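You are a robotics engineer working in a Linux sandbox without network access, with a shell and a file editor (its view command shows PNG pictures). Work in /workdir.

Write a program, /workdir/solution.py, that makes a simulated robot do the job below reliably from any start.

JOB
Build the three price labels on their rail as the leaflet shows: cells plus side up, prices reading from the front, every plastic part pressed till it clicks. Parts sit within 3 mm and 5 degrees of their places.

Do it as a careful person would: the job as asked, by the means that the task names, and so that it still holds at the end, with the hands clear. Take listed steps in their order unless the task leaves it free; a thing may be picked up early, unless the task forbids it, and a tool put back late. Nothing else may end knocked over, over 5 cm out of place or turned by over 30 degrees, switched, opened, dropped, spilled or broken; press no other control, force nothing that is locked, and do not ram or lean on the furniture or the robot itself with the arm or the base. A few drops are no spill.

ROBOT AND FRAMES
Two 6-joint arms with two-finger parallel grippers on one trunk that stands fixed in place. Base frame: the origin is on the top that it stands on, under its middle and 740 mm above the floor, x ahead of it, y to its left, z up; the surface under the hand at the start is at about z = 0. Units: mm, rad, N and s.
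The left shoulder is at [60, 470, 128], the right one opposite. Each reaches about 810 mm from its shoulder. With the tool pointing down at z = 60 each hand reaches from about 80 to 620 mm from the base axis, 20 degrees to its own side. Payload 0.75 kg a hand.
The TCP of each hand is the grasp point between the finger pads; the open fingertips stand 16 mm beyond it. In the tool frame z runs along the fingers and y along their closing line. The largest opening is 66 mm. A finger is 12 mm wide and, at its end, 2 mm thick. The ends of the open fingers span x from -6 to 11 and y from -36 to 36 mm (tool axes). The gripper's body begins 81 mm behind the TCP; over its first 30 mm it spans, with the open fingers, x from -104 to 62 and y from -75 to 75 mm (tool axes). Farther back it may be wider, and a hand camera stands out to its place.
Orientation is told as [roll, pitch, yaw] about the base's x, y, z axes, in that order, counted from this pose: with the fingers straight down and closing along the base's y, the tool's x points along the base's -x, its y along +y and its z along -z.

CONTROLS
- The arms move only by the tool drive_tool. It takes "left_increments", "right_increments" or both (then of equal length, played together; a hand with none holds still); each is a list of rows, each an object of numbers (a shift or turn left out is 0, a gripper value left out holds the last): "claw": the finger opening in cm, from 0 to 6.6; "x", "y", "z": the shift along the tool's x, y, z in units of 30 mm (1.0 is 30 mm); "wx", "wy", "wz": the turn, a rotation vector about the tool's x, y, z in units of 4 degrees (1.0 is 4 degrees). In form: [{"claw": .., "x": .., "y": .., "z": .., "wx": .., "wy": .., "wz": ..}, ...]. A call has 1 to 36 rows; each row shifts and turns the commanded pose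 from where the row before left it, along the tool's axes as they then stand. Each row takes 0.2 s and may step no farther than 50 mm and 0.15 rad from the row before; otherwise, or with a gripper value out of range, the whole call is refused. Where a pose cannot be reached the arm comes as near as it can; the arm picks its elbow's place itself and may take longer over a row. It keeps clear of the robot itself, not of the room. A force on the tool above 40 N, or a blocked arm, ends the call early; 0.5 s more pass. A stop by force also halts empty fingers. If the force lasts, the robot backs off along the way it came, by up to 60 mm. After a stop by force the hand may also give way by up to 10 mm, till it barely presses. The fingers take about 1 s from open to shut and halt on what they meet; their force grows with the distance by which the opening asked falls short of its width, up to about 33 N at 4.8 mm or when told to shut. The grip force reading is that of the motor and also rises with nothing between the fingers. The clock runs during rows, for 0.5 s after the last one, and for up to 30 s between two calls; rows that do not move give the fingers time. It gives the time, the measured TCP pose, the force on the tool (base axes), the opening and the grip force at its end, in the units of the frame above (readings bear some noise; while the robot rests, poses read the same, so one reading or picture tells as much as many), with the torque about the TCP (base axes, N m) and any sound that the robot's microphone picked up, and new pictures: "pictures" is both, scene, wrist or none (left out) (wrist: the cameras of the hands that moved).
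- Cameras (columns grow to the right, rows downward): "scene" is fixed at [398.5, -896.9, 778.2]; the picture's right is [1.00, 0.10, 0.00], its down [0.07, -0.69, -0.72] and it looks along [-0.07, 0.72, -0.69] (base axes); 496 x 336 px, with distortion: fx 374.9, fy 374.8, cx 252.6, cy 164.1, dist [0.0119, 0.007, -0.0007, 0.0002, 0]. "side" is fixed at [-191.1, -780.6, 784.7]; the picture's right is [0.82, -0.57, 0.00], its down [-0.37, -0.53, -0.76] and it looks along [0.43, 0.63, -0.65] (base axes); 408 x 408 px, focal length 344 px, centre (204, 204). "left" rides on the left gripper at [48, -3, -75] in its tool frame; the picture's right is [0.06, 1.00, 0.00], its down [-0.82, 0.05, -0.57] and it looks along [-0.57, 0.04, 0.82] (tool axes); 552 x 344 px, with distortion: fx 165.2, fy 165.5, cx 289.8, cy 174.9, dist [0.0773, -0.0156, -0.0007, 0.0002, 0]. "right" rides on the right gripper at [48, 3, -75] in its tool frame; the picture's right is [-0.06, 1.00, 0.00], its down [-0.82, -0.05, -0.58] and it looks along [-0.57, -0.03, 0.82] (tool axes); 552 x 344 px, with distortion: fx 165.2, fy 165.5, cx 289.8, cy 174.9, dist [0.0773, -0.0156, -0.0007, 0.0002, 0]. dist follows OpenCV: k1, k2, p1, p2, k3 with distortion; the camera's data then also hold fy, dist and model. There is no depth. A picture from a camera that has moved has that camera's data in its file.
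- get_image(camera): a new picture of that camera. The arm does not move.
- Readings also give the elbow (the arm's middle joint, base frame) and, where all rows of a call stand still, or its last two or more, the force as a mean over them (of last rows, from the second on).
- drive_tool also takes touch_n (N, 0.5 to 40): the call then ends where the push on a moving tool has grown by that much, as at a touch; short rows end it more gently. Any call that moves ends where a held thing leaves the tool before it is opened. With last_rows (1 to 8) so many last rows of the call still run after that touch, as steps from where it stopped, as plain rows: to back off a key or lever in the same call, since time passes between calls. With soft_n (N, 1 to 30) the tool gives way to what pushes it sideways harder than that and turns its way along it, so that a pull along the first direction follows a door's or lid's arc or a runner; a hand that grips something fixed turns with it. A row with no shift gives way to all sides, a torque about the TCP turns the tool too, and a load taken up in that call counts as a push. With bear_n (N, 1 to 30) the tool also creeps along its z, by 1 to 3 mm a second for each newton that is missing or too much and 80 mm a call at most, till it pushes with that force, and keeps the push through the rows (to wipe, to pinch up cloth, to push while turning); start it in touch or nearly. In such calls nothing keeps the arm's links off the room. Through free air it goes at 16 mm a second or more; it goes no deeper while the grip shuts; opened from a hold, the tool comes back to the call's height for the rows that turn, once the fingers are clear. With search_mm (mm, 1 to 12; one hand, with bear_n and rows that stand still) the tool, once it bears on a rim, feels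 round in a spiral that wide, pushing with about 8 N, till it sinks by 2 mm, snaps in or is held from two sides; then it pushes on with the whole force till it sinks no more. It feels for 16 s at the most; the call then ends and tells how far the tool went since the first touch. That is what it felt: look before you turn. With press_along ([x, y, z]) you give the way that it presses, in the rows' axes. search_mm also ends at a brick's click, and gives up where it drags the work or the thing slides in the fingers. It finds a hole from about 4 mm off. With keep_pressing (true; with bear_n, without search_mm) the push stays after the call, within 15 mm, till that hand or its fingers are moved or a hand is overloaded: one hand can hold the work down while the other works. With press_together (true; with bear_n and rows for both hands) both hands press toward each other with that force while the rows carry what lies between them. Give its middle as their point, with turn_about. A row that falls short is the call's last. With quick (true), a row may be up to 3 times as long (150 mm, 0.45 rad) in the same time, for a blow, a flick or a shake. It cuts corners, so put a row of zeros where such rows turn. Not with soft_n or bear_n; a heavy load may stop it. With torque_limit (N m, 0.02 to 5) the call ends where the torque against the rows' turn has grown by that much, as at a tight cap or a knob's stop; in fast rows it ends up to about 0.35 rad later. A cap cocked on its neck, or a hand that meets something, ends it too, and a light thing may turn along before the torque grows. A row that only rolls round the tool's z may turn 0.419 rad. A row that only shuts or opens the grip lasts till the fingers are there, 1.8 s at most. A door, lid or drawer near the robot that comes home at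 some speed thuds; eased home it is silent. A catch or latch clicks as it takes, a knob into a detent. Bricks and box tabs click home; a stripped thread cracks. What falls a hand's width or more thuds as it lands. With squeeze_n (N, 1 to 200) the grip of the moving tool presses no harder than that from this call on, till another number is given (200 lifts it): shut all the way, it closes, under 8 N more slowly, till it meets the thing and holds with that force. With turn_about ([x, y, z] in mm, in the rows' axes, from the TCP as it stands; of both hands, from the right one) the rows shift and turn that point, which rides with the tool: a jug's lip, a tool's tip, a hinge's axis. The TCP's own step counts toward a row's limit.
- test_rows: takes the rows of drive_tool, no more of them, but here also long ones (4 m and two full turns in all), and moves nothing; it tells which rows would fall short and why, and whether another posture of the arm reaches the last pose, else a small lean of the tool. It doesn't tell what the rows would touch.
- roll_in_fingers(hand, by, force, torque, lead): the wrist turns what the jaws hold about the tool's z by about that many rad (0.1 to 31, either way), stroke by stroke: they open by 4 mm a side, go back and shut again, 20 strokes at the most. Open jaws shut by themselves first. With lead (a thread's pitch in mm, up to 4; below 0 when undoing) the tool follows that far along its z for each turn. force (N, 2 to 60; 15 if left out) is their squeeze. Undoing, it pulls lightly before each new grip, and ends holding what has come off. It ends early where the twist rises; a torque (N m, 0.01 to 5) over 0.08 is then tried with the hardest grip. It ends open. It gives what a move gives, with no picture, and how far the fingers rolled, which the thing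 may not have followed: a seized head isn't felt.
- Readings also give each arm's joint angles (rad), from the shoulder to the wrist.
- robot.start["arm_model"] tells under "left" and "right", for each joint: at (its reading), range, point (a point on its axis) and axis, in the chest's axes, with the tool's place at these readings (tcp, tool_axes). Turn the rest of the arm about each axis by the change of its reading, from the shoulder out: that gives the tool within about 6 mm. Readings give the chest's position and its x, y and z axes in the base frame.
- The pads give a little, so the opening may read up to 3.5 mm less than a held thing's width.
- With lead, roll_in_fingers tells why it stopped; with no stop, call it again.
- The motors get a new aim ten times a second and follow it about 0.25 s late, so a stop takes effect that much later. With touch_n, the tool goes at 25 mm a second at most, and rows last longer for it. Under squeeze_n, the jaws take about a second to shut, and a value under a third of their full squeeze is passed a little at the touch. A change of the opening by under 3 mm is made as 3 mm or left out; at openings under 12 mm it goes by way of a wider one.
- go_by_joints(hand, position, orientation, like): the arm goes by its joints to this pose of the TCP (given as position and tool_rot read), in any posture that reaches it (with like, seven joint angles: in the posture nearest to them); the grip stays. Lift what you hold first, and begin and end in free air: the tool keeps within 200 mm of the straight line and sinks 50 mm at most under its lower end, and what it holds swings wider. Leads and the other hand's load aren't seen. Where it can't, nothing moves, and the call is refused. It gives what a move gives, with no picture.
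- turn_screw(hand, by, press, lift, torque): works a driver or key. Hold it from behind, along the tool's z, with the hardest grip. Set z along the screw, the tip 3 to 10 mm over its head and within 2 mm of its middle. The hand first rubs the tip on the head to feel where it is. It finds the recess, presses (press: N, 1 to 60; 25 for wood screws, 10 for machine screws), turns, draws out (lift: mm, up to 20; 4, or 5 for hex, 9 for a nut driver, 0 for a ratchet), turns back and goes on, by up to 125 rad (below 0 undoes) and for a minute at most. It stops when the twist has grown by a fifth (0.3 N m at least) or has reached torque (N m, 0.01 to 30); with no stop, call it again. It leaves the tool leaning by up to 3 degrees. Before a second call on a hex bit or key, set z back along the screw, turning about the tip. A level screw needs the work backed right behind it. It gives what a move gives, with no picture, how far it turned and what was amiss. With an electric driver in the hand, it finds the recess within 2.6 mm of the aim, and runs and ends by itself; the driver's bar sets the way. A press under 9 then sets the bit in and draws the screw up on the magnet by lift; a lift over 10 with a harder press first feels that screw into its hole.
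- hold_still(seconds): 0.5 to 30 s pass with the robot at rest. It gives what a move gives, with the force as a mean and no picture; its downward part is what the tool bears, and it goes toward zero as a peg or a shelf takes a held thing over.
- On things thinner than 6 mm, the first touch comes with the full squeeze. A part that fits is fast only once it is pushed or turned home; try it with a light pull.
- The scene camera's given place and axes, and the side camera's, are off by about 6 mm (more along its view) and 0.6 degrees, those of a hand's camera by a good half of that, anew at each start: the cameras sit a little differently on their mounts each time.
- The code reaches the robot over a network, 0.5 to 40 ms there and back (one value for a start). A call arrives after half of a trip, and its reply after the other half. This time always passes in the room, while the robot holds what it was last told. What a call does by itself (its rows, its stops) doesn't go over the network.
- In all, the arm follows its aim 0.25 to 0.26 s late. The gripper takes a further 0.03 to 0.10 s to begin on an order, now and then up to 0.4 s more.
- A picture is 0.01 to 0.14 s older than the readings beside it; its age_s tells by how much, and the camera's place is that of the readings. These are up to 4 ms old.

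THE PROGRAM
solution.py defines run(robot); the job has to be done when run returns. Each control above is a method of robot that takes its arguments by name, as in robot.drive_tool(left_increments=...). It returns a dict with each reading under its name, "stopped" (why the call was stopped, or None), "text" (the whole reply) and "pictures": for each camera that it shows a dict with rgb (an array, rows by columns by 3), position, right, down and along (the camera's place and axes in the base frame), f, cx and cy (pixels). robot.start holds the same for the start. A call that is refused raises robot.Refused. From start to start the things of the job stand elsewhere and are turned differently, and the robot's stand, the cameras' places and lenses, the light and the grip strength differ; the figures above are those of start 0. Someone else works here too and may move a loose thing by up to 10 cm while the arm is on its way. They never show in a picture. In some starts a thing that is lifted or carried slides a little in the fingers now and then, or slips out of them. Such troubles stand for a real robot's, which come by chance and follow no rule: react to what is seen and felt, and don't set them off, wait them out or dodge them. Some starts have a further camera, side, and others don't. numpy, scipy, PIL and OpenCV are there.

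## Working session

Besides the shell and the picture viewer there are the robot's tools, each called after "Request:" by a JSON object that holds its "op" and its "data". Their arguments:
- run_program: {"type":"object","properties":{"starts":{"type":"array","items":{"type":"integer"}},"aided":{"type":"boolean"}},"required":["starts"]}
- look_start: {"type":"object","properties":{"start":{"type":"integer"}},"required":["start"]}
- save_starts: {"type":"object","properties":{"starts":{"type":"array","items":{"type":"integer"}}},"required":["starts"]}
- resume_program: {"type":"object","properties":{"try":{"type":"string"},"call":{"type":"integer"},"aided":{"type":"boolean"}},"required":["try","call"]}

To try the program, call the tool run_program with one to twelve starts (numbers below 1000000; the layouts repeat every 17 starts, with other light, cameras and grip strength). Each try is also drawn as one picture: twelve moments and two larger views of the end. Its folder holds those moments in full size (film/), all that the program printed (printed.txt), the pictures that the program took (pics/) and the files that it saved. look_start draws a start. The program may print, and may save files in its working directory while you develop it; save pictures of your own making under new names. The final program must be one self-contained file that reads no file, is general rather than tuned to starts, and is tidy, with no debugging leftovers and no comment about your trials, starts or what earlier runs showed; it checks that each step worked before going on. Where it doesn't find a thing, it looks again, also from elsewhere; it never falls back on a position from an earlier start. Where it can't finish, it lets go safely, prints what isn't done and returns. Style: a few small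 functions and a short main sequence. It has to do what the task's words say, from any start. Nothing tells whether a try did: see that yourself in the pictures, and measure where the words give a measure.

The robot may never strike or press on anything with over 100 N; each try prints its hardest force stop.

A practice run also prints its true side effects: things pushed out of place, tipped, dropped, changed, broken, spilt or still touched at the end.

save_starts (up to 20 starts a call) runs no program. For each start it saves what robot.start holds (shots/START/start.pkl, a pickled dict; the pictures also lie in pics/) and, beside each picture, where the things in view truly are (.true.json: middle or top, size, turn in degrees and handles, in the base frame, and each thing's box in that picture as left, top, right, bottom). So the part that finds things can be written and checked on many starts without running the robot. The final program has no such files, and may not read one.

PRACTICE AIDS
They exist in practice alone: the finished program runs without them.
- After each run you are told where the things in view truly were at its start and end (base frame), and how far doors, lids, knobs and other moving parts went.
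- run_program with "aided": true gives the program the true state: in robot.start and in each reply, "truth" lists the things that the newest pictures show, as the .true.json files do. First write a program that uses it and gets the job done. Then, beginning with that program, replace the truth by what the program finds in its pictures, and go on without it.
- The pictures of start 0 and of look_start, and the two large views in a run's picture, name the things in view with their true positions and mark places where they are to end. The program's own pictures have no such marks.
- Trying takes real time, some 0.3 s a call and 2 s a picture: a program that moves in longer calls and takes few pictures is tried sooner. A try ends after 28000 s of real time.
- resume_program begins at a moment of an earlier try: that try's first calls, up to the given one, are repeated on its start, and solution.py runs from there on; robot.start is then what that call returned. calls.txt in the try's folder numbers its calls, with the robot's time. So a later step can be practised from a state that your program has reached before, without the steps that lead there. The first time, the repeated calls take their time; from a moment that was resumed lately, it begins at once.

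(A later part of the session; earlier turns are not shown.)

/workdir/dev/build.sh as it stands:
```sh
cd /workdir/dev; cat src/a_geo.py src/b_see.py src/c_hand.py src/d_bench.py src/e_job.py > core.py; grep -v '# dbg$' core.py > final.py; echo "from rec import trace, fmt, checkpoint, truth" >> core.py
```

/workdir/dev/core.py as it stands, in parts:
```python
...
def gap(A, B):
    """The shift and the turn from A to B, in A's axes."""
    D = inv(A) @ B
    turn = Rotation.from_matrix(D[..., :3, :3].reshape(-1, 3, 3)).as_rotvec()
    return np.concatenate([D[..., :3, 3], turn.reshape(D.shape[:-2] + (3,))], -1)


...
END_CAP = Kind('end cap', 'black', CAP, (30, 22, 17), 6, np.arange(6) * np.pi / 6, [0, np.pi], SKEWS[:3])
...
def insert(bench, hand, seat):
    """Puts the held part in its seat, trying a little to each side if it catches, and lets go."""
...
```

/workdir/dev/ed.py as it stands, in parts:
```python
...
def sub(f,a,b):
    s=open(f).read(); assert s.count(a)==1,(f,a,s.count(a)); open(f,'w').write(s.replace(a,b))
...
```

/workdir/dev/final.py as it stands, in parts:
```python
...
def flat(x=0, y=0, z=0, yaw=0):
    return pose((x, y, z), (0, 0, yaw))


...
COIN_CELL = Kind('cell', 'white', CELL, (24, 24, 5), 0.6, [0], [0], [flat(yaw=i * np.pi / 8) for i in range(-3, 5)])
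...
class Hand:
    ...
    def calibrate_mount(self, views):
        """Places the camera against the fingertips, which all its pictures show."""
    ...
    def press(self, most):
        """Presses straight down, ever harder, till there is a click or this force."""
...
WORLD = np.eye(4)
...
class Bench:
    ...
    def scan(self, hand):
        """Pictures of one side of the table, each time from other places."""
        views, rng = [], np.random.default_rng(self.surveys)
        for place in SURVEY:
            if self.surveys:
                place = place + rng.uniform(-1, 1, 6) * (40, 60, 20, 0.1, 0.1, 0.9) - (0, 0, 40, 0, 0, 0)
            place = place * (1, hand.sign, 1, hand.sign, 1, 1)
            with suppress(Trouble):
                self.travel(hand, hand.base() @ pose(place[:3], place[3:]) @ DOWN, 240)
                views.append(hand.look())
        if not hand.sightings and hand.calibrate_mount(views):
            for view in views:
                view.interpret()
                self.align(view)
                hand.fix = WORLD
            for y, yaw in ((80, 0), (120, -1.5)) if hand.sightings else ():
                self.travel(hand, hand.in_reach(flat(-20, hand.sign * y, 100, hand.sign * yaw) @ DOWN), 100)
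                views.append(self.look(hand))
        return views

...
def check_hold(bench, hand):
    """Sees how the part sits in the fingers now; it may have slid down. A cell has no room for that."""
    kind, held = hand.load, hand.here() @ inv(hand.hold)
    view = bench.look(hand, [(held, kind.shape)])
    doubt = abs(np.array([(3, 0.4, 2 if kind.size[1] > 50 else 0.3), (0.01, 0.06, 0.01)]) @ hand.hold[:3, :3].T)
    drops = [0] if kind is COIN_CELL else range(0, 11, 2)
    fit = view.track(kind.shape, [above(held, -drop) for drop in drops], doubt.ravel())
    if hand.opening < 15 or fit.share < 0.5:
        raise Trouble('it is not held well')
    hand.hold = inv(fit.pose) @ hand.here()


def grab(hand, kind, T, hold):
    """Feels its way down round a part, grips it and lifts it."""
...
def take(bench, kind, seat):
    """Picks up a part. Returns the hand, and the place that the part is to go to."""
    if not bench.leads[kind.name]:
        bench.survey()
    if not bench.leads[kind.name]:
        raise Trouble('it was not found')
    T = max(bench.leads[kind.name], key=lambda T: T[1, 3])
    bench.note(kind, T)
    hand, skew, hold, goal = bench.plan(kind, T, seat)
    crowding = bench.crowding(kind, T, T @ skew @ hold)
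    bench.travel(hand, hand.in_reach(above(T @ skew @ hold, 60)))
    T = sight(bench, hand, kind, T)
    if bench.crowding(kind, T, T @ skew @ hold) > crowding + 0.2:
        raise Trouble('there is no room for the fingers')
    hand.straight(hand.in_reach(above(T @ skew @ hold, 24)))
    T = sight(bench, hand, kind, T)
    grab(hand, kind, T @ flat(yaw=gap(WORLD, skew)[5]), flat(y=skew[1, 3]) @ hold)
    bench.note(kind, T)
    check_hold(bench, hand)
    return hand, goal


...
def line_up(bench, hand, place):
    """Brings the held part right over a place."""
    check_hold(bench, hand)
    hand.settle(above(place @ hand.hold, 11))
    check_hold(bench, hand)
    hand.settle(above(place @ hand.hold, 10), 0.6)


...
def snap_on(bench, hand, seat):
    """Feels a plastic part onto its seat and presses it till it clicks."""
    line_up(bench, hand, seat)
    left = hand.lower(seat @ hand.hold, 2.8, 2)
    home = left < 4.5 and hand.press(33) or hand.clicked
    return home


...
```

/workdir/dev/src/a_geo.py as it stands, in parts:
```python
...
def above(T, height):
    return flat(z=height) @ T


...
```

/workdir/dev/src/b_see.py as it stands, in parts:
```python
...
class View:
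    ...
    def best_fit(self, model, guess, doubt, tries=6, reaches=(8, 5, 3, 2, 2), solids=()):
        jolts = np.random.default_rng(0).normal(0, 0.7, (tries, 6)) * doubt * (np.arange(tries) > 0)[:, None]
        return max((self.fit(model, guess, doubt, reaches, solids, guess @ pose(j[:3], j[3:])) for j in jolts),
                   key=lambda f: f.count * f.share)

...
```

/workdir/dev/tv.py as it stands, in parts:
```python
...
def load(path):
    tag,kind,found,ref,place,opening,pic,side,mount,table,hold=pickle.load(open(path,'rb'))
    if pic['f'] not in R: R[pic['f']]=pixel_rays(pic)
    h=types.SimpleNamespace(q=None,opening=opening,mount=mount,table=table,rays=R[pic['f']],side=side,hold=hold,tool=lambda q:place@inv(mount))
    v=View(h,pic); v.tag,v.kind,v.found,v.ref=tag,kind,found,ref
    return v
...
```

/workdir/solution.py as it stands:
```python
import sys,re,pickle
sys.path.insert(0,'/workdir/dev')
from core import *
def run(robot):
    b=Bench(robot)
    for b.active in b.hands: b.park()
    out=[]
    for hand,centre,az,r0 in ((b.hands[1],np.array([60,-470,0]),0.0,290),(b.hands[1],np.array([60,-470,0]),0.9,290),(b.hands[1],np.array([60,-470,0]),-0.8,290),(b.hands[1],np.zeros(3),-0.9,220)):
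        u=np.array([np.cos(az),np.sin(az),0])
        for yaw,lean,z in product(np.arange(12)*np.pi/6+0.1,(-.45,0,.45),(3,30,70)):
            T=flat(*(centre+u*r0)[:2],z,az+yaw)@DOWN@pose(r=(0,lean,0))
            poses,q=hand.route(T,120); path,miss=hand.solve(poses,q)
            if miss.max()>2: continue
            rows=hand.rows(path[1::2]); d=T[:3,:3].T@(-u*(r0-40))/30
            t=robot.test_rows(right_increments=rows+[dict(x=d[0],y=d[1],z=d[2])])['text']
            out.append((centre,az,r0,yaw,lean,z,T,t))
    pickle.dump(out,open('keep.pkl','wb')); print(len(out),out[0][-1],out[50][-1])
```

```bash
cd /workdir; ls -t dev/*.py | head -30; cat dev/rec.py dev/tv.py dev/tm.py dev/ed.py; ls runs | tail -30
```

```text
dev/core.py
dev/final.py
dev/probe_keep.py
dev/rec.py
dev/stub.py
dev/v9.py
dev/v8.py
dev/v7.py
dev/jl.py
dev/tm.py
dev/ed.py
dev/v6.py
dev/v5.py
dev/v4.py
dev/v3.py
dev/tv.py
dev/v2.py
dev/v1.py
dev/u10.py
dev/u9.py
dev/u8.py
dev/u7.py
dev/u6.py
dev/u5.py
dev/u4.py
dev/u3.py
dev/u2.py
dev/u1.py
dev/t3.py
dev/t2.py
"""dev only: records the calls"""
import pickle, numpy as np, re, time
np.set_printoptions(precision=2,suppress=True,linewidth=200)
class Rec:
    def __init__(s,robot): s.robot=robot; s.start=robot.start; s.Refused=robot.Refused; s.log=[]; s.n0=0; s.first=robot.start
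    def __getattr__(s,name):
        f=getattr(s.robot,name)
        def g(**kw):
            r=f(**kw); s.log.append((name,kw,r))
            extra=[l for l in r.get('text','').split('\n') if not re.match(r'(left|right)(_| joints)|chest|time_s',l)]
            if extra and name!='test_rows': print('   #%d'%(s.n0+len(s.log)),name,' | '.join(extra)[:400])
            return r
        return g
    def save(s): pickle.dump((s.start,s.log),open('log.pkl','wb'))
import copy,os
def checkpoint(robot,bench,name,**extra):
    hs=[(h.robot,h.rays) for h in bench.hands]
    for h in bench.hands: h.robot=h.rays=None
    n=getattr(robot,'n0',0)+len(robot.log)
    pickle.dump((bench,extra,n,getattr(robot,'first',robot.start)),open(f'ck_{name}.pkl','wb')); print('CHECKPOINT',name,n)
    for h,(a,b) in zip(bench.hands,hs): h.robot,h.rays=a,b
def restore(robot,run,name):
    import core
    bench,extra,robot.n0,robot.first=pickle.load(open(f'/workdir/runs/{run}/ck_{name}.pkl','rb'))
    for h in bench.hands: h.robot=robot; h.rays=core.pixel_rays(robot.first['pictures'][h.side]); h.note(robot.start)
    return bench,extra
def show(name,v,items,solids=(),scale=2):
    import off,cv2
    cv2.imwrite(name+'.png',off.draw(v,items,scale,solids))
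def fmt(A,B):
    import core
    return core.gap(A,B)*[1,1,1,57.3,57.3,57.3]
NT=[0]
def trace(tag,v,kind,found,ref,fit=None):
    import core,off,cv2
    h=v.hand; n=h.robot.n0+len(h.robot.log); r=getattr(v,'railfit',None)
    rs=' rail %s %.2f/%d'%(fmt(np.eye(4),r.pose),r.share,r.count) if getattr(v,'aligned',0) else ' norail'+(' %.2f/%d'%(r.share,r.count) if r else '')
    near=sorted(found,key=lambda T:core.apart(T,ref))[:1]
    print('  #%d'%n,tag,h.side[0],len(found),*[fmt(ref,T) for T in near],'%.2f/%d'%(fit.share,fit.count) if fit else '','w%.1f'%h.opening,rs)
    items=[(T,kind.shape,(0,255,0)) for T in found]+([(np.eye(4),getattr(v,'work',core.RAIL),(0,0,255))] if getattr(v,'aligned',0) else [])
    cv2.imwrite('t%04d_%s.jpg'%(n,tag),off.draw(v,items,2,[(T,kind.shape) for T in found]))
    pickle.dump((tag,kind.name,found,ref,v.place,v.opening,v.pic,h.side,h.mount,h.table,h.hold),open('t%04d.pkl'%n,'wb'))
def truth(hand,kind,seat):
    t=[x for x in hand.reply.get('truth',[]) if kind.name.split()[-1] in x['name'] and 'holder' not in x['name']]
    p=hand.reply[hand.side+'_position']
    if t: x=min(t,key=lambda x:np.hypot(x['centre'][0]-p[0],x['centre'][1]-p[1])); print('  TRUTH',x['centre'],x['yaw'],x['tilt'],x['foot_top_z'])
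"""dev: views from trace pickles"""
import pickle,types,numpy as np,sys
sys.path.insert(0,'/workdir/dev')
import core
from core import *
np.set_printoptions(precision=2,suppress=True,linewidth=200)
R={}
def load(path):
    tag,kind,found,ref,place,opening,pic,side,mount,table,hold=pickle.load(open(path,'rb'))
    if pic['f'] not in R: R[pic['f']]=pixel_rays(pic)
    h=types.SimpleNamespace(q=None,opening=opening,mount=mount,table=table,rays=R[pic['f']],side=side,hold=hold,tool=lambda q:place@inv(mount))
    v=View(h,pic); v.tag,v.kind,v.found,v.ref=tag,kind,found,ref
    return v
def parfit(make,p0,names,obs,sig,iters=4,reach=2):
    """obs: (view, T, solids, doubt). Fits shape parameters and a small pose change per observation."""
    p=np.array(p0,float); Ts=[o[1] for o in obs]
    for it in range(iters):
        m=make(*p); ms=[make(*(p+d)) for d in np.eye(len(p))*1e-3]
        n=len(p)+6*len(obs); H=np.zeros((n,n)); g=np.zeros(n); res=[]
        for k,(v,T0,solids,doubt) in enumerate(obs):
            T=Ts[k]; at=v.project(T,m.points); al=v.project(T,m.points+m.tangents*.1)-at
            use=v.in_sight(T,m.points,[(T,m),*solids])&(norm(al,axis=1)>.015)
            if use.sum()<10: continue
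            nr=al[use,::-1]*(-1,1)/norm(al[use],axis=1)[:,None]; off,st=v.edges(at[use],nr,reach); P=m.points[use]
            base=(at[use]*nr).sum(1); J=np.zeros((use.sum(),n))
            for i,mm in enumerate(ms): J[:,i]=((v.project(T,mm.points[use])*nr).sum(1)-base)/1e-3
            sl=np.array([((v.project(T,P+d)*nr).sum(1)-base)/.01 for d in np.eye(3)*.01]).T
            s=slice(len(p)+6*k,len(p)+6*k+6); J[:,s]=np.c_[sl,np.cross(P,sl)]
            w=np.minimum(st/20,1)/(1+(off/.4)**2); H+=J.T@(J*w[:,None]); g+=J.T@(w*off); res+=list(off[st>8])
            H[s,s]+=np.diag(1/np.square(doubt)); g[s]-=gap(T0,T)/np.square(doubt)
        H[:len(p),:len(p)]+=np.diag(1/np.square(sig)); g[:len(p)]-=(p-p0)/np.square(sig)
        d=np.linalg.solve(H+1e-9*np.eye(n),g); p+=d[:len(p)]
        Ts=[T@pose(e[:3],e[3:]) for T,e in zip(Ts,d[len(p):].reshape(-1,6))]
    print('median resid',np.median(np.abs(res)),len(res)); sd=np.sqrt(np.diag(inv(H+1e-9*np.eye(n))))
    print(' '.join('%s=%.2f(%.2f)'%x for x in zip(names,p,sd)))
    return p,Ts
"""montage of trace pictures: tm.py run n n n ..."""
import sys,glob,cv2,numpy as np
run=glob.glob('/workdir/runs/%03d_*'%int(sys.argv[1]))[0] if '_' not in sys.argv[1] else '/workdir/runs/'+sys.argv[1]
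ims=[]
for n in sys.argv[2:]:
    im=cv2.imread(glob.glob(run+'/t%04d_*.jpg'%int(n))[0])[:560,200:960]; cv2.putText(im,n,(5,25),0,.8,(0,255,255),2); ims.append(im)
if len(ims)>2 and len(ims)%2: ims.append(ims[0]*0)
cv2.imwrite('/workdir/v/a.png',np.vstack([np.hstack(ims[i:i+2]) for i in range(0,len(ims),2)]))
A,B,C,D,E=['/workdir/dev/src/%s.py'%n for n in 'a_geo b_see c_hand d_bench e_job'.split()]
def sub(f,a,b):
    s=open(f).read(); assert s.count(a)==1,(f,a,s.count(a)); open(f,'w').write(s.replace(a,b))
def between(f,a,b,new):
    s=open(f).read(); i=s.index(a); j=s.index(b,i+1) if b else len(s); open(f,'w').write(s[:i]+new+s[j:])
019_start5
019_start6
019_start7
019_start8
020_start0
021_start0
022_start0
023_start0
024_start0
025_start0
026_start0
027_start0
028_start0
029_start1
029_start2
029_start3
029_start4
030_start19
030_start20
030_start22
030_start23
030_start24
030_start25
030_start26
030_start27
030_start28
030_start29
030_start30
030_start31
031_start0
```

```bash
cd /workdir; cat > dev/w1.py <<'EOF'
import sys,glob,re
from tv import *
for run in sorted(glob.glob('/workdir/runs/029_*')+glob.glob('/workdir/runs/030_*')):
    for f in sorted(glob.glob(run+'/t*_hold.jpg')):
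        p=f.replace('_hold.jpg','.pkl')
        d=pickle.load(open(p,'rb'))
        if d[1]!='end cap': continue
        v=load(p); held=v.ref; kind=END_CAP
        doubt = abs(np.array([(3, 0.4, 0.3), (0.01, 0.06, 0.01)]) @ v.hand.hold[:3, :3].T).ravel()
        out=[]
        for drop in range(0,11,2):
            fit=v.best_fit(kind.shape, above(held,-drop), doubt, 3, (6,4,3,2,1.5))
            g=gap(held,fit.pose)
            out.append('%.2f(%.1f,%.1f,%.0f)'%(fit.snug,np.hypot(*g[:2]),g[2],np.degrees(norm(g[3:]))))
        print(run[-11:],p[-9:-4],' '.join(out))
EOF
cd dev; python w1.py
```

```text
/029_start1 t0716 0.18(0.1,-0.0,0) 0.28(2.8,-2.0,3) 0.25(2.1,-4.0,1) 0.24(3.1,-6.0,1) 0.34(1.1,-8.0,1) 0.30(0.5,-10.0,1)
/029_start1 t0747 0.68(0.3,0.0,2) 0.55(0.3,-2.0,6) 0.50(0.8,-4.0,1) 0.49(1.5,-6.0,6) 0.43(2.1,-8.0,6) 0.33(1.8,-10.0,2)
/029_start1 t0751 0.75(0.1,0.0,0) 0.51(0.6,-2.0,0) 0.52(1.2,-4.0,5) 0.50(1.7,-6.0,5) 0.54(0.1,-8.0,0) 0.41(4.1,-10.0,6)
/029_start1 t0755 0.69(0.2,0.0,0) 0.51(3.0,-2.0,3) 0.55(1.0,-4.0,4) 0.59(1.5,-6.0,4) 0.45(1.7,-8.0,2) 0.43(1.2,-10.0,2)
/029_start1 t0792 0.70(0.6,0.0,0) 0.65(1.3,-2.0,1) 0.47(2.3,-4.0,8) 0.40(3.1,-6.0,8) 0.56(3.5,-8.0,2) 0.43(4.7,-10.0,7)
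/029_start1 t0796 0.71(0.1,-0.1,0) 0.53(0.8,-1.9,1) 0.46(1.8,-4.0,7) 0.43(2.5,-6.0,7) 0.41(0.8,-8.0,1) 0.46(0.1,-10.0,2)
/029_start1 t0800 0.60(0.0,-0.0,0) 0.55(0.7,-2.0,1) 0.53(1.7,-4.0,7) 0.46(2.2,-6.0,2) 0.51(1.6,-8.0,4) 0.54(1.0,-10.0,4)
/029_start4 t0739 0.81(0.1,-0.1,0) 0.63(1.0,-2.0,7) 0.49(1.4,-3.9,1) 0.38(2.3,-6.0,7) 0.43(3.1,-8.0,6) 0.22(2.0,-10.0,1)
/029_start4 t0743 0.64(0.0,-0.1,1) 0.54(0.8,-1.9,1) 0.38(1.6,-4.0,3) 0.24(2.4,-6.0,7) 0.38(4.5,-8.0,4) 0.40(4.0,-10.0,4)
/029_start4 t0747 0.66(0.1,-0.0,0) 0.56(0.7,-1.9,1) 0.37(2.7,-4.0,6) 0.41(0.5,-6.0,3) 0.38(1.6,-8.0,4) 0.38(0.7,-10.0,5)
/029_start4 t0787 0.52(0.7,0.0,1) 0.63(3.0,-2.0,11) 0.68(0.1,-4.0,1) 0.56(0.3,-6.0,0) 0.57(0.6,-8.0,0) 0.50(1.0,-10.0,0)
/029_start4 t0791 0.56(0.1,0.0,3) 0.55(0.3,-2.0,0) 0.57(0.6,-4.0,0) 0.52(0.9,-6.0,4) 0.51(1.3,-8.0,9) 0.43(1.5,-10.0,1)
/029_start4 t0794 0.65(0.1,0.0,0) 0.69(0.3,-2.0,1) 0.58(0.9,-4.0,3) 0.57(1.2,-6.0,1) 0.45(1.6,-8.0,2) 0.43(0.3,-10.0,6)
030_start19 t0984 0.76(0.3,-0.1,2) 0.59(1.4,-2.0,6) 0.35(2.0,-4.0,8) 0.29(2.7,-6.0,8) 0.25(3.5,-8.0,8) 0.26(1.8,-10.0,1)
030_start19 t0988 0.79(0.1,-0.1,0) 0.63(0.8,-1.8,0) 0.36(1.9,-3.9,8) 0.40(1.8,-6.1,7) 0.49(0.8,-8.0,3) 0.41(1.2,-10.0,4)
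030_start19 t0991 0.78(0.0,-0.1,0) 0.62(0.8,-1.9,0) 0.45(1.9,-3.9,8) 0.32(2.5,-6.0,10) 0.29(3.3,-8.0,9) 0.38(1.7,-10.0,3)
030_start19 t1026 0.81(0.2,-0.0,1) 0.56(0.6,-1.9,1) 0.43(1.5,-4.0,6) 0.35(2.2,-6.0,6) 0.23(2.8,-8.0,8) 0.24(2.1,-10.0,1)
030_start19 t1030 0.77(0.0,-0.0,0) 0.56(0.8,-1.9,1) 0.47(1.6,-4.0,3) 0.22(2.4,-6.0,8) 0.21(3.1,-8.0,8) 0.32(5.4,-10.0,7)
030_start19 t1033 0.66(0.0,0.0,0) 0.58(0.7,-2.0,1) 0.61(1.4,-4.0,1) 0.44(2.2,-6.0,3) 0.42(1.5,-8.0,3) 0.44(0.9,-10.0,4)
030_start20 t0757 0.75(1.0,-0.0,0) 0.50(1.7,-1.9,1) 0.36(2.7,-3.9,7) 0.28(3.2,-6.0,8) 0.28(2.4,-8.0,1) 0.30(1.8,-10.0,1)
030_start20 t0761 0.70(0.0,-0.0,1) 0.51(0.7,-1.9,1) 0.38(1.7,-4.0,3) 0.39(0.0,-6.0,2) 0.40(0.4,-8.0,1) 0.34(0.9,-10.0,4)
030_start20 t0765 0.71(0.1,0.0,0) 0.53(0.7,-1.9,1) 0.50(1.4,-3.9,1) 0.45(1.8,-6.0,6) 0.42(1.2,-8.0,6) 0.39(0.8,-10.0,4)
030_start20 t0805 0.83(0.4,-0.0,1) 0.62(0.6,-2.0,7) 0.44(1.3,-4.0,7) 0.37(2.0,-6.0,6) 0.39(2.8,-8.0,6) 0.32(3.5,-10.0,8)
030_start20 t0809 0.78(0.1,-0.1,1) 0.57(0.7,-1.9,1) 0.45(1.8,-4.0,7) 0.41(2.5,-6.0,7) 0.43(0.8,-8.0,2) 0.36(0.9,-10.0,5)
030_start20 t0813 0.64(0.0,0.0,0) 0.59(0.7,-2.0,1) 0.45(1.8,-4.0,7) 0.48(2.2,-6.0,3) 0.45(1.6,-8.0,3) 0.45(0.9,-10.0,4)
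030_start22 t0752 0.71(0.3,-0.1,2) 0.54(0.4,-1.9,2) 0.53(1.1,-4.0,3) 0.51(1.7,-6.0,4) 0.43(2.4,-8.0,4) 0.48(3.4,-10.0,1)
030_start22 t0756 0.63(0.1,-0.1,0) 0.47(0.7,-1.8,0) 0.37(1.1,-4.0,2) 0.38(3.0,-6.0,5) 0.36(2.3,-8.0,6) 0.38(1.7,-10.0,6)
030_start22 t0760 0.68(0.1,-0.1,0) 0.53(0.9,-1.8,0) 0.45(1.6,-3.9,1) 0.39(2.6,-6.0,4) 0.37(1.9,-8.0,5) 0.37(1.3,-10.0,5)
030_start22 t0802 0.81(0.6,-0.0,2) 0.65(0.2,-2.0,2) 0.56(0.2,-4.0,6) 0.63(0.6,-6.0,3) 0.59(0.9,-8.0,6) 0.50(1.4,-10.0,3)
030_start22 t0806 0.51(0.1,-0.0,3) 0.63(0.5,-2.0,3) 0.56(0.8,-4.0,2) 0.59(0.1,-6.0,1) 0.52(0.5,-8.0,1) 0.40(2.2,-10.0,2)
030_start22 t0811 0.56(0.1,-0.2,4) 0.72(0.3,-2.0,4) 0.57(0.3,-3.8,2) 0.60(0.5,-6.0,0) 0.59(0.7,-8.0,4) 0.62(0.8,-10.0,4)
030_start22 t0842 0.68(0.0,0.0,0) 0.65(0.1,-1.7,0) 0.58(1.5,-4.0,1) 0.61(1.5,-6.0,1) 0.63(1.6,-7.8,0) 0.55(1.6,-9.8,0)
030_start22 t0852 0.66(0.0,-0.2,0) 0.70(0.1,-1.8,0) 0.44(0.1,-4.1,3) 0.57(1.6,-6.2,1) 0.66(1.7,-8.0,1) 0.58(1.7,-9.7,0)
030_start23 t0966 0.57(0.4,-0.3,3) 0.84(0.4,-2.2,3) 0.72(0.3,-3.6,3) 0.56(0.2,-5.8,1) 0.53(0.2,-8.0,3) 0.66(0.1,-9.9,4)
030_start23 t0970 0.64(0.4,-0.0,0) 0.47(0.7,-2.0,5) 0.43(0.9,-4.0,5) 0.46(1.1,-6.0,5) 0.53(1.3,-8.0,5) 0.54(1.5,-10.0,5)
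030_start23 t0975 0.57(0.0,-0.1,0) 0.67(0.3,-1.9,0) 0.50(0.5,-3.9,0) 0.43(0.6,-6.0,5) 0.47(0.8,-8.0,0) 0.53(1.0,-10.0,1)
030_start23 t1015 0.85(0.5,0.0,2) 0.53(0.5,-2.0,5) 0.55(0.8,-4.0,2) 0.49(1.8,-6.0,4) 0.30(2.5,-8.0,7) 0.24(2.3,-10.0,1)
030_start23 t1019 0.71(0.2,-0.0,1) 0.54(0.7,-1.9,1) 0.44(1.3,-3.9,2) 0.33(3.9,-6.0,1) 0.33(3.3,-8.0,0) 0.39(2.7,-10.0,0)
030_start23 t1023 0.57(0.2,0.0,1) 0.48(0.6,-1.9,1) 0.47(1.3,-3.9,2) 0.34(1.7,-6.0,7) 0.34(1.0,-8.0,7) 0.36(0.3,-10.0,7)
030_start26 t0729 0.59(0.1,-0.1,3) 0.63(0.7,-1.9,4) 0.50(1.6,-4.0,2) 0.37(2.4,-6.0,7) 0.50(2.7,-7.9,5) 0.40(3.7,-10.0,1)
030_start26 t0733 0.67(0.0,-0.2,1) 0.58(0.8,-1.8,1) 0.42(1.4,-3.8,3) 0.52(0.6,-5.9,0) 0.37(1.3,-8.0,4) 0.41(0.3,-10.0,1)
030_start26 t0739 0.65(0.1,0.0,0) 0.59(0.8,-1.9,3) 0.61(1.6,-3.9,1) 0.43(2.3,-5.9,1) 0.32(2.1,-8.0,5) 0.40(1.2,-10.0,4)
030_start26 t0779 0.79(0.6,-0.1,1) 0.52(0.5,-2.0,6) 0.53(0.9,-4.0,2) 0.39(1.9,-6.0,6) 0.40(2.5,-8.0,6) 0.25(2.6,-10.0,1)
030_start26 t0783 0.78(0.1,-0.1,1) 0.60(0.7,-1.9,1) 0.49(1.6,-4.0,3) 0.49(2.3,-5.9,2) 0.40(0.8,-8.0,2) 0.40(2.6,-10.0,0)
030_start26 t0786 0.68(0.0,-0.0,0) 0.59(0.8,-1.9,1) 0.56(1.5,-3.9,1) 0.35(1.3,-6.0,1) 0.42(0.6,-8.0,1) 0.44(0.1,-10.0,2)
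030_start28 t0764 0.75(0.2,-0.1,1) 0.61(0.8,-1.9,1) 0.44(1.4,-3.9,2) 0.18(1.8,-6.0,7) 0.27(2.9,-8.0,14) 0.27(3.4,-10.0,14)
030_start28 t0768 0.68(0.2,-0.1,1) 0.54(0.5,-1.9,1) 0.48(1.1,-3.9,1) 0.44(1.9,-6.0,2) 0.36(4.5,-8.0,4) 0.35(4.0,-10.0,5)
030_start28 t0774 0.70(0.1,-0.1,0) 0.54(0.8,-1.9,0) 0.45(1.4,-3.9,1) 0.46(2.1,-6.0,1) 0.38(3.0,-8.0,0) 0.37(2.4,-10.0,1)
030_start28 t0886 0.69(0.6,-0.1,1) 0.58(0.0,-1.9,1) 0.41(0.6,-3.9,2) 0.38(1.2,-6.0,2) 0.28(2.0,-8.0,6) 0.25(2.6,-10.0,14)
030_start28 t0890 0.63(0.0,-0.1,0) 0.61(0.7,-1.9,1) 0.49(1.3,-3.9,1) 0.52(2.1,-6.0,2) 0.35(1.4,-8.0,4) 0.38(0.8,-10.0,4)
030_start28 t0895 0.54(0.1,0.0,0) 0.49(0.5,-2.0,1) 0.53(1.1,-4.0,1) 0.32(2.2,-6.0,3) 0.34(1.3,-8.0,5) 0.34(0.7,-10.0,4)
030_start30 t0859 0.83(0.4,0.0,2) 0.54(0.1,-1.9,7) 0.49(0.9,-3.9,3) 0.42(2.0,-6.0,5) 0.47(2.7,-8.0,8) 0.24(3.3,-10.1,16)
030_start30 t0863 0.69(0.1,0.0,1) 0.42(0.7,-1.8,2) 0.40(1.7,-4.0,3) 0.38(0.4,-6.0,1) 0.36(0.3,-8.0,1) 0.34(1.0,-10.0,4)
030_start30 t0867 0.64(0.2,0.1,0) 0.40(0.6,-1.8,1) 0.33(1.5,-4.0,3) 0.37(2.1,-6.0,2) 0.36(2.9,-7.9,2) 0.34(3.9,-10.0,2)
030_start30 t0903 0.57(0.7,-0.1,3) 0.70(0.1,-1.9,3) 0.55(1.0,-4.0,2) 0.57(1.7,-6.0,2) 0.53(2.1,-7.9,5) 0.53(3.1,-10.0,1)
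030_start30 t0908 0.67(0.2,-0.2,2) 0.69(0.7,-2.0,2) 0.44(1.5,-3.8,3) 0.50(2.4,-5.9,1) 0.46(3.2,-7.9,0) 0.38(1.0,-10.0,4)
030_start30 t0912 0.60(0.1,-0.0,0) 0.61(0.7,-2.0,0) 0.53(1.8,-4.0,7) 0.45(2.0,-6.0,3) 0.49(1.4,-8.0,3) 0.45(0.7,-10.0,3)
```

```bash
cd /workdir; python dev/tm.py 029_start4 787 791 794 739; cp v/a.png v/b.png; python dev/tm.py 029_start1 716 747; grep -n -A14 '#78[0-9] sight' runs/029_start4/out.txt | cut -c1-200 | tail -20; grep -n -B4 -A8 '#716' runs/029_start1/out.txt | cut -c1-200
```

```text
133-CHECKPOINT s12 697
134-  plan end cap left [0. 0.] seat 4.5
135-  #706 sight l 1 [-0.73 -1.24 -1.42 -1.51  0.12 -0.43]  w65.9  rail [ 0.37  0.74  1.06 -0.09 -0.29 -0.05] 0.88/774
136-  #708 sight l 1 [-1.29 -8.14 16.69  1.86 -0.38  0.45]  w65.9  rail [-0.04 -0.12  0.42  0.05  0.24  0.05] 0.92/798
137:  #716 hold l 1 [-0.04 -2.85 -0.05 15.56 -0.04 -0.08] 0.67/37 w0.0  rail [ 0.45 -0.28 -0.9   0.23 -0.21 -0.01] 0.89/133
138-end cap: it is not held well
139-  plan end cap left [0. 0.] seat 4.5
140-  #726 sight l 1 [ -4.01  -6.73  -2.    -1.64   1.08 -16.33]  w65.9  rail [ 0.4  -0.78  0.38  0.06 -0.6   0.  ] 0.95/250
141-end cap: it is not as it was last seen
142-  plan end cap left [3.14 0.  ] seat 4.5
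143-  #733 sight l 1 [ 0.18  0.28  1.31  3.51 -0.93  0.25]  w65.9  rail [ 0.16  0.47  0.94 -0.14 -0.36 -0.09] 0.89/780
144-  #735 sight l 1 [-0.23 -0.06 -0.07 -2.4   0.28 -1.29]  w65.9  rail [0.17 0.01 0.6  0.03 0.21 0.03] 0.92/809
145-  #747 hold l 1 [ 0.01  0.34  0.01 -1.85  0.07  0.08] 0.97/56 w29.1  rail [ 0.11 -0.31 -0.32 -0.06 -0.18  0.13] 0.89/514
```

View /workdir/v/b.png

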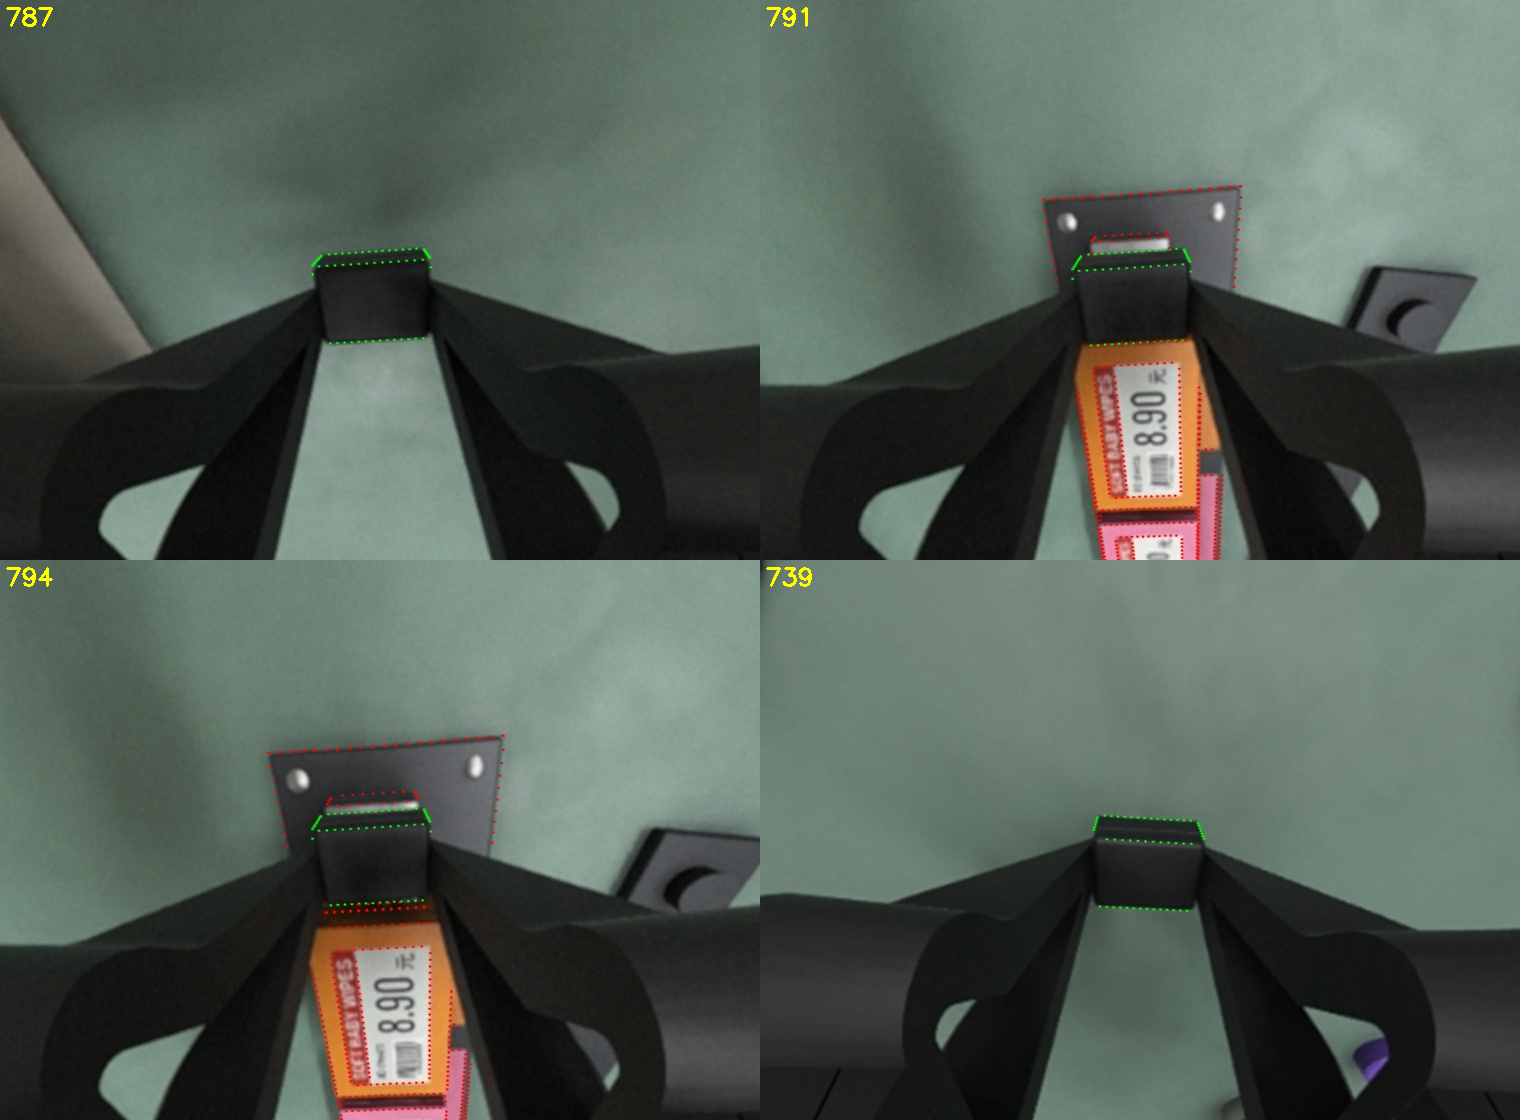

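```bash
cd /workdir/dev; python - <<'EOF'
from ed import *
sub(E,"drops = [0] if kind is COIN_CELL else range(0, 11, 2)","drops = [0] if kind is COIN_CELL else (0, -2, 2, 4, 6, 8, 10)")
sub(E,"above(place @ hand.hold, 11))","above(place @ hand.hold, 12))")
sub(E,"above(place @ hand.hold, 10), 0.6)","above(place @ hand.hold, 11), 0.6)")
sub(E,"hand.press(33)","hand.press(42)")
sub(E,"    grab(hand, kind, T @ flat(yaw=gap(WORLD, skew)[5]), flat(y=skew[1, 3]) @ hold)\n","    shift = flat(y=skew[1, 3])\n    grab(hand, kind, T @ skew @ inv(shift), shift @ hold)\n")
sub(D,"if not hand.sightings and hand.calibrate_mount(views):","if views and not hand.sightings and hand.calibrate_mount(views):")
EOF
sh build.sh; cd ..; cp dev/final.py solution.py; python -c "import solution"; grep -n dbg solution.py; wc solution.py
```

```text
 1028  6640 50352 solution.py
```

Request:
{"op": "run_program", "data": {"starts": [32,33]}}

```text
start 32: the program ran to its end; ended at 1636 s after 1374 calls; force stops 0; side effects: none; picture: runs/032_start32/film.png
truly, at the start (base frame, mm): coin cell middle [190.0, 108.0, 19.0], turned -94.0 degrees; coin cell middle [185.0, 52.0, 19.0], turned -69.0 degrees; coin cell middle [181.0, -4.0, 19.0], turned -69.0 degrees; coin cell middle [177.0, -59.0, 19.0], turned -44.0 degrees; coin cell middle [173.0, -115.0, 19.0], turned -44.0 degrees; coin cell middle [169.0, -171.0, 19.0], turned -19.0 degrees; blue label back middle [320.0, 212.0, 9.0], turned -180.0 degrees; blue price display middle [439.0, -352.0, 6.0], turned 164.0 degrees; pink label back middle [439.0, 1.0, 9.0], turned -157.0 degrees; pink price display middle [239.0, -343.0, 6.0], turned 0.0 degrees; orange label back middle [471.0, 252.0, 9.0], turned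 -126.0 degrees; orange price display middle [423.0, -192.0, 6.0], turned -104.0 degrees; black end cap middle [66.0, 128.0, 9.0], turned -74.0 degrees; black end cap middle [105.0, -183.0, 9.0], turned -165.0 degrees; cell holder middle [179.0, -32.0, 8.0], turned -94.0 degrees; price rail leaflet middle [606.0, -110.0, 133.0], turned -91.0 degrees
truly, at the end (base frame, mm): coin cell middle [330.0, 56.0, 31.0], turned -96.0 degrees; coin cell middle [330.0, 24.0, 31.0], turned -70.0 degrees; coin cell middle [330.0, -177.0, 31.0], turned -106.0 degrees; coin cell middle [330.0, -44.0, 31.0], turned -23.0 degrees; coin cell middle [330.0, -77.0, 31.0], turned -44.0 degrees; coin cell middle [330.0, -144.0, 31.0], turned -18.0 degrees; blue label back middle [330.0, 40.0, 24.0], turned 90.0 degrees; blue price display middle [330.0, 40.0, 34.0], turned -90.0 degrees; pink label back middle [330.0, -60.0, 24.0], turned 90.0 degrees; pink price display middle [330.0, -60.0, 34.0], turned -90.0 degrees; orange label back middle [330.0, -160.0, 24.0], turned -90.0 degrees; orange price display middle [330.0, -160.0, 34.0], turned -90.0 degrees; black end cap middle [330.0, 109.0, 31.0], turned -90.0 degrees; black end cap middle [330.0, -229.0, 31.0], turned -90.0 degrees; purple spout cap middle [285.0, 485.0, 7.0], turned -90.0 degrees; green banded wipes roll middle [390.0, 485.0, 51.0], turned -90.0 degrees
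pink back: something is in the way
cell: it does not go in
cell: it is not as it was last seen

start 33: the program ran to its end; ended at 1220 s after 1040 calls; force stops 0; side effects: none; picture: runs/032_start33/film.png
truly, at the start (base frame, mm): coin cell middle [233.0, 180.0, 19.0], turned -102.0 degrees; coin cell middle [221.0, 125.0, 19.0], turned -77.0 degrees; coin cell middle [209.0, 70.0, 19.0], turned -77.0 degrees; coin cell middle [197.0, 16.0, 19.0], turned -52.0 degrees; coin cell middle [184.0, -39.0, 19.0], turned -52.0 degrees; coin cell middle [172.0, -94.0, 19.0], turned -27.0 degrees; blue label back middle [367.0, 463.0, 9.0], turned 44.0 degrees; blue price display middle [434.0, -60.0, 6.0], turned -30.0 degrees; pink label back middle [453.0, 170.0, 9.0], turned 79.0 degrees; pink price display middle [277.0, -369.0, 6.0], turned -174.0 degrees; orange label back middle [381.0, 344.0, 9.0], turned 163.0 degrees; orange price display middle [496.0, -233.0, 6.0], turned 170.0 degrees; black end cap middle [210.0, 278.0, 9.0], turned -23.0 degrees; black end cap middle [71.0, -86.0, 9.0], turned 133.0 degrees; cell holder middle [203.0, 43.0, 8.0], turned -102.0 degrees; price rail leaflet middle [612.0, 94.0, 133.0], turned -93.0 degrees
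truly, at the end (base frame, mm): coin cell middle [330.0, 157.0, 31.0], turned -102.0 degrees; coin cell middle [330.0, 124.0, 31.0], turned -79.0 degrees; coin cell middle [330.0, 57.0, 32.0], turned -78.0 degrees; coin cell middle [330.0, 24.0, 31.0], turned -54.0 degrees; coin cell middle [330.0, -44.0, 31.0], turned -53.0 degrees; coin cell middle [330.0, -77.0, 31.0], turned -29.0 degrees; blue label back middle [330.0, 140.0, 24.0], turned 90.0 degrees; blue price display middle [330.0, 140.0, 34.0], turned -90.0 degrees; pink label back middle [330.0, 40.0, 24.0], turned -90.0 degrees; pink price display middle [330.0, 40.0, 34.0], turned -90.0 degrees; orange label back middle [330.0, -60.0, 24.0], turned -90.0 degrees; orange price display middle [330.0, -60.0, 34.0], turned -90.0 degrees; black end cap middle [330.0, 209.0, 31.0], turned -91.0 degrees; black end cap middle [330.0, -129.0, 31.0], turned -90.0 degrees; purple spout cap middle [285.0, 585.0, 7.0], turned -90.0 degrees; green banded wipes roll middle [390.0, 585.0, 51.0], turned -90.0 degrees
blue back: it is not as it was last seen
pink back: there is no room for the fingers
orange back: it is not held well
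orange back: it is not as it was last seen
```

View /workdir/runs/032_start33/film.png

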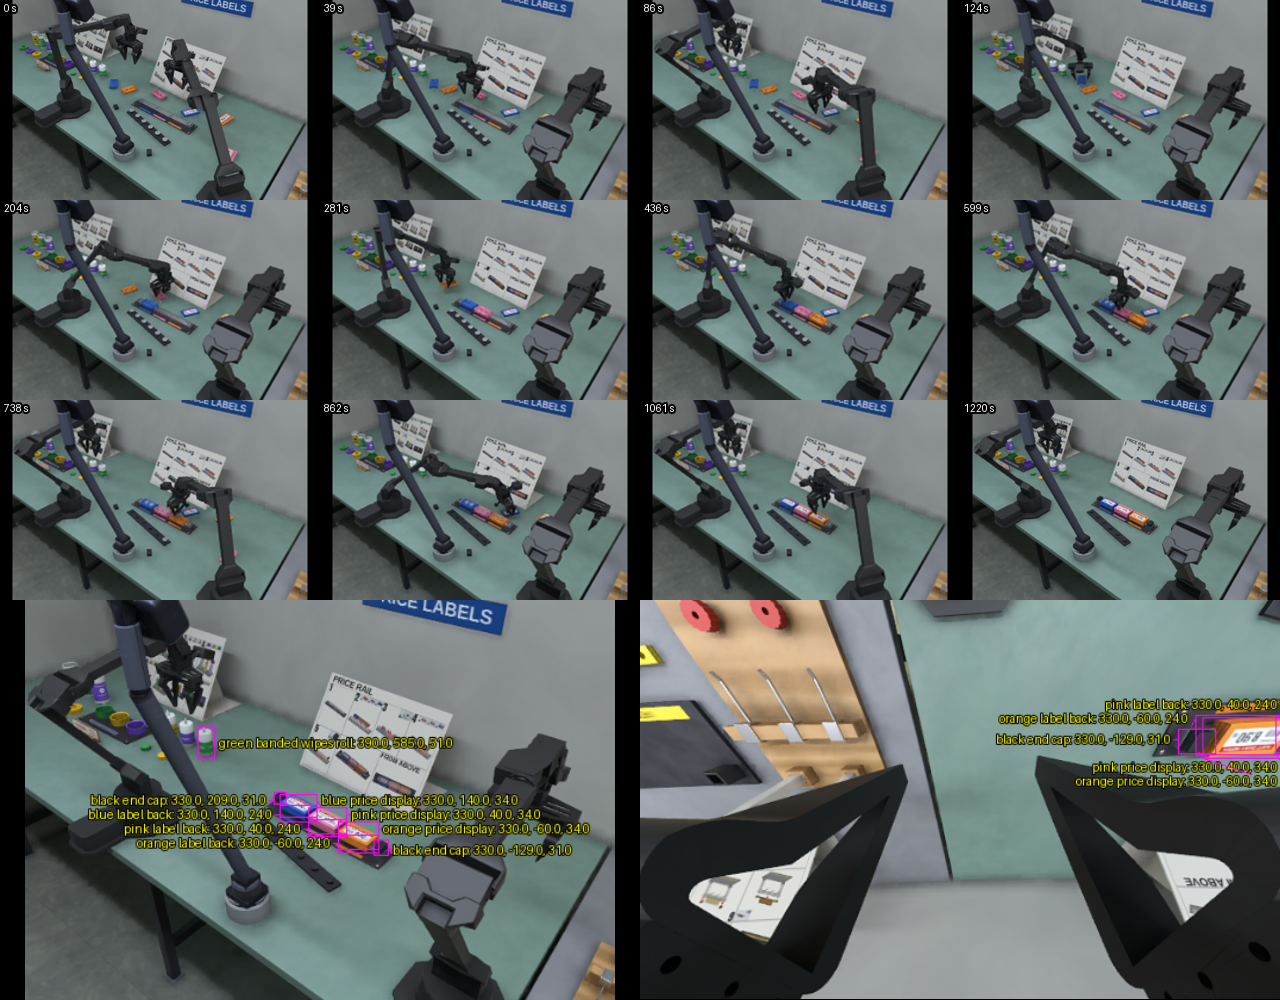

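```bash
cd /workdir; ls runs/032_start33 runs/032_start33/pics | head -30; cat runs/032_start33/printed.txt; wc -l runs/032_start33/calls.txt; sed -n 1,20p runs/032_start33/calls.txt | cut -c1-200
```

```text
runs/032_start33:
calls.txt
film
film.png
pics
printed.txt
solution.py

runs/032_start33/pics:
000_left.json
000_left.png
000_right.json
000_right.png
000_scene.json
000_scene.png
000_side.json
000_side.png
011_left.json
011_left.png
016_left.json
016_left.png
020_left.json
020_left.png
025_left.json
025_left.png
029_left.json
029_left.png
034_left.json
034_left.png
039_left.json
blue back: it is not as it was last seen
pink back: there is no room for the fingers
orange back: it is not held well
orange back: it is not as it was last seen
1040 runs/032_start33/calls.txt
1 0.8 s go_by_joints
2 0.9 s test_rows
3 3.8 s drive_tool
4 4.5 s go_by_joints
5 4.6 s test_rows
6 9.7 s drive_tool
7 10.5 s go_by_joints
8 10.5 s test_rows
9 12.2 s drive_tool
10 12.9 s drive_tool
11 13.7 s go_by_joints
12 13.8 s test_rows
13 15.7 s drive_tool
14 16.4 s drive_tool
15 17.2 s go_by_joints
16 17.2 s test_rows
17 18.9 s drive_tool
18 19.7 s drive_tool
19 20.4 s go_by_joints
20 20.5 s test_rows
```

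```bash
cd /workdir; cp solution.py dev/sol_032.py; cat > dev/sol_stub.py <<'EOF'
import sys; sys.path.insert(0,'/workdir/dev'); import stub
def run(robot): stub.go(robot)
EOF
cp dev/sol_stub.py solution.py
```

```text
(no output)
```

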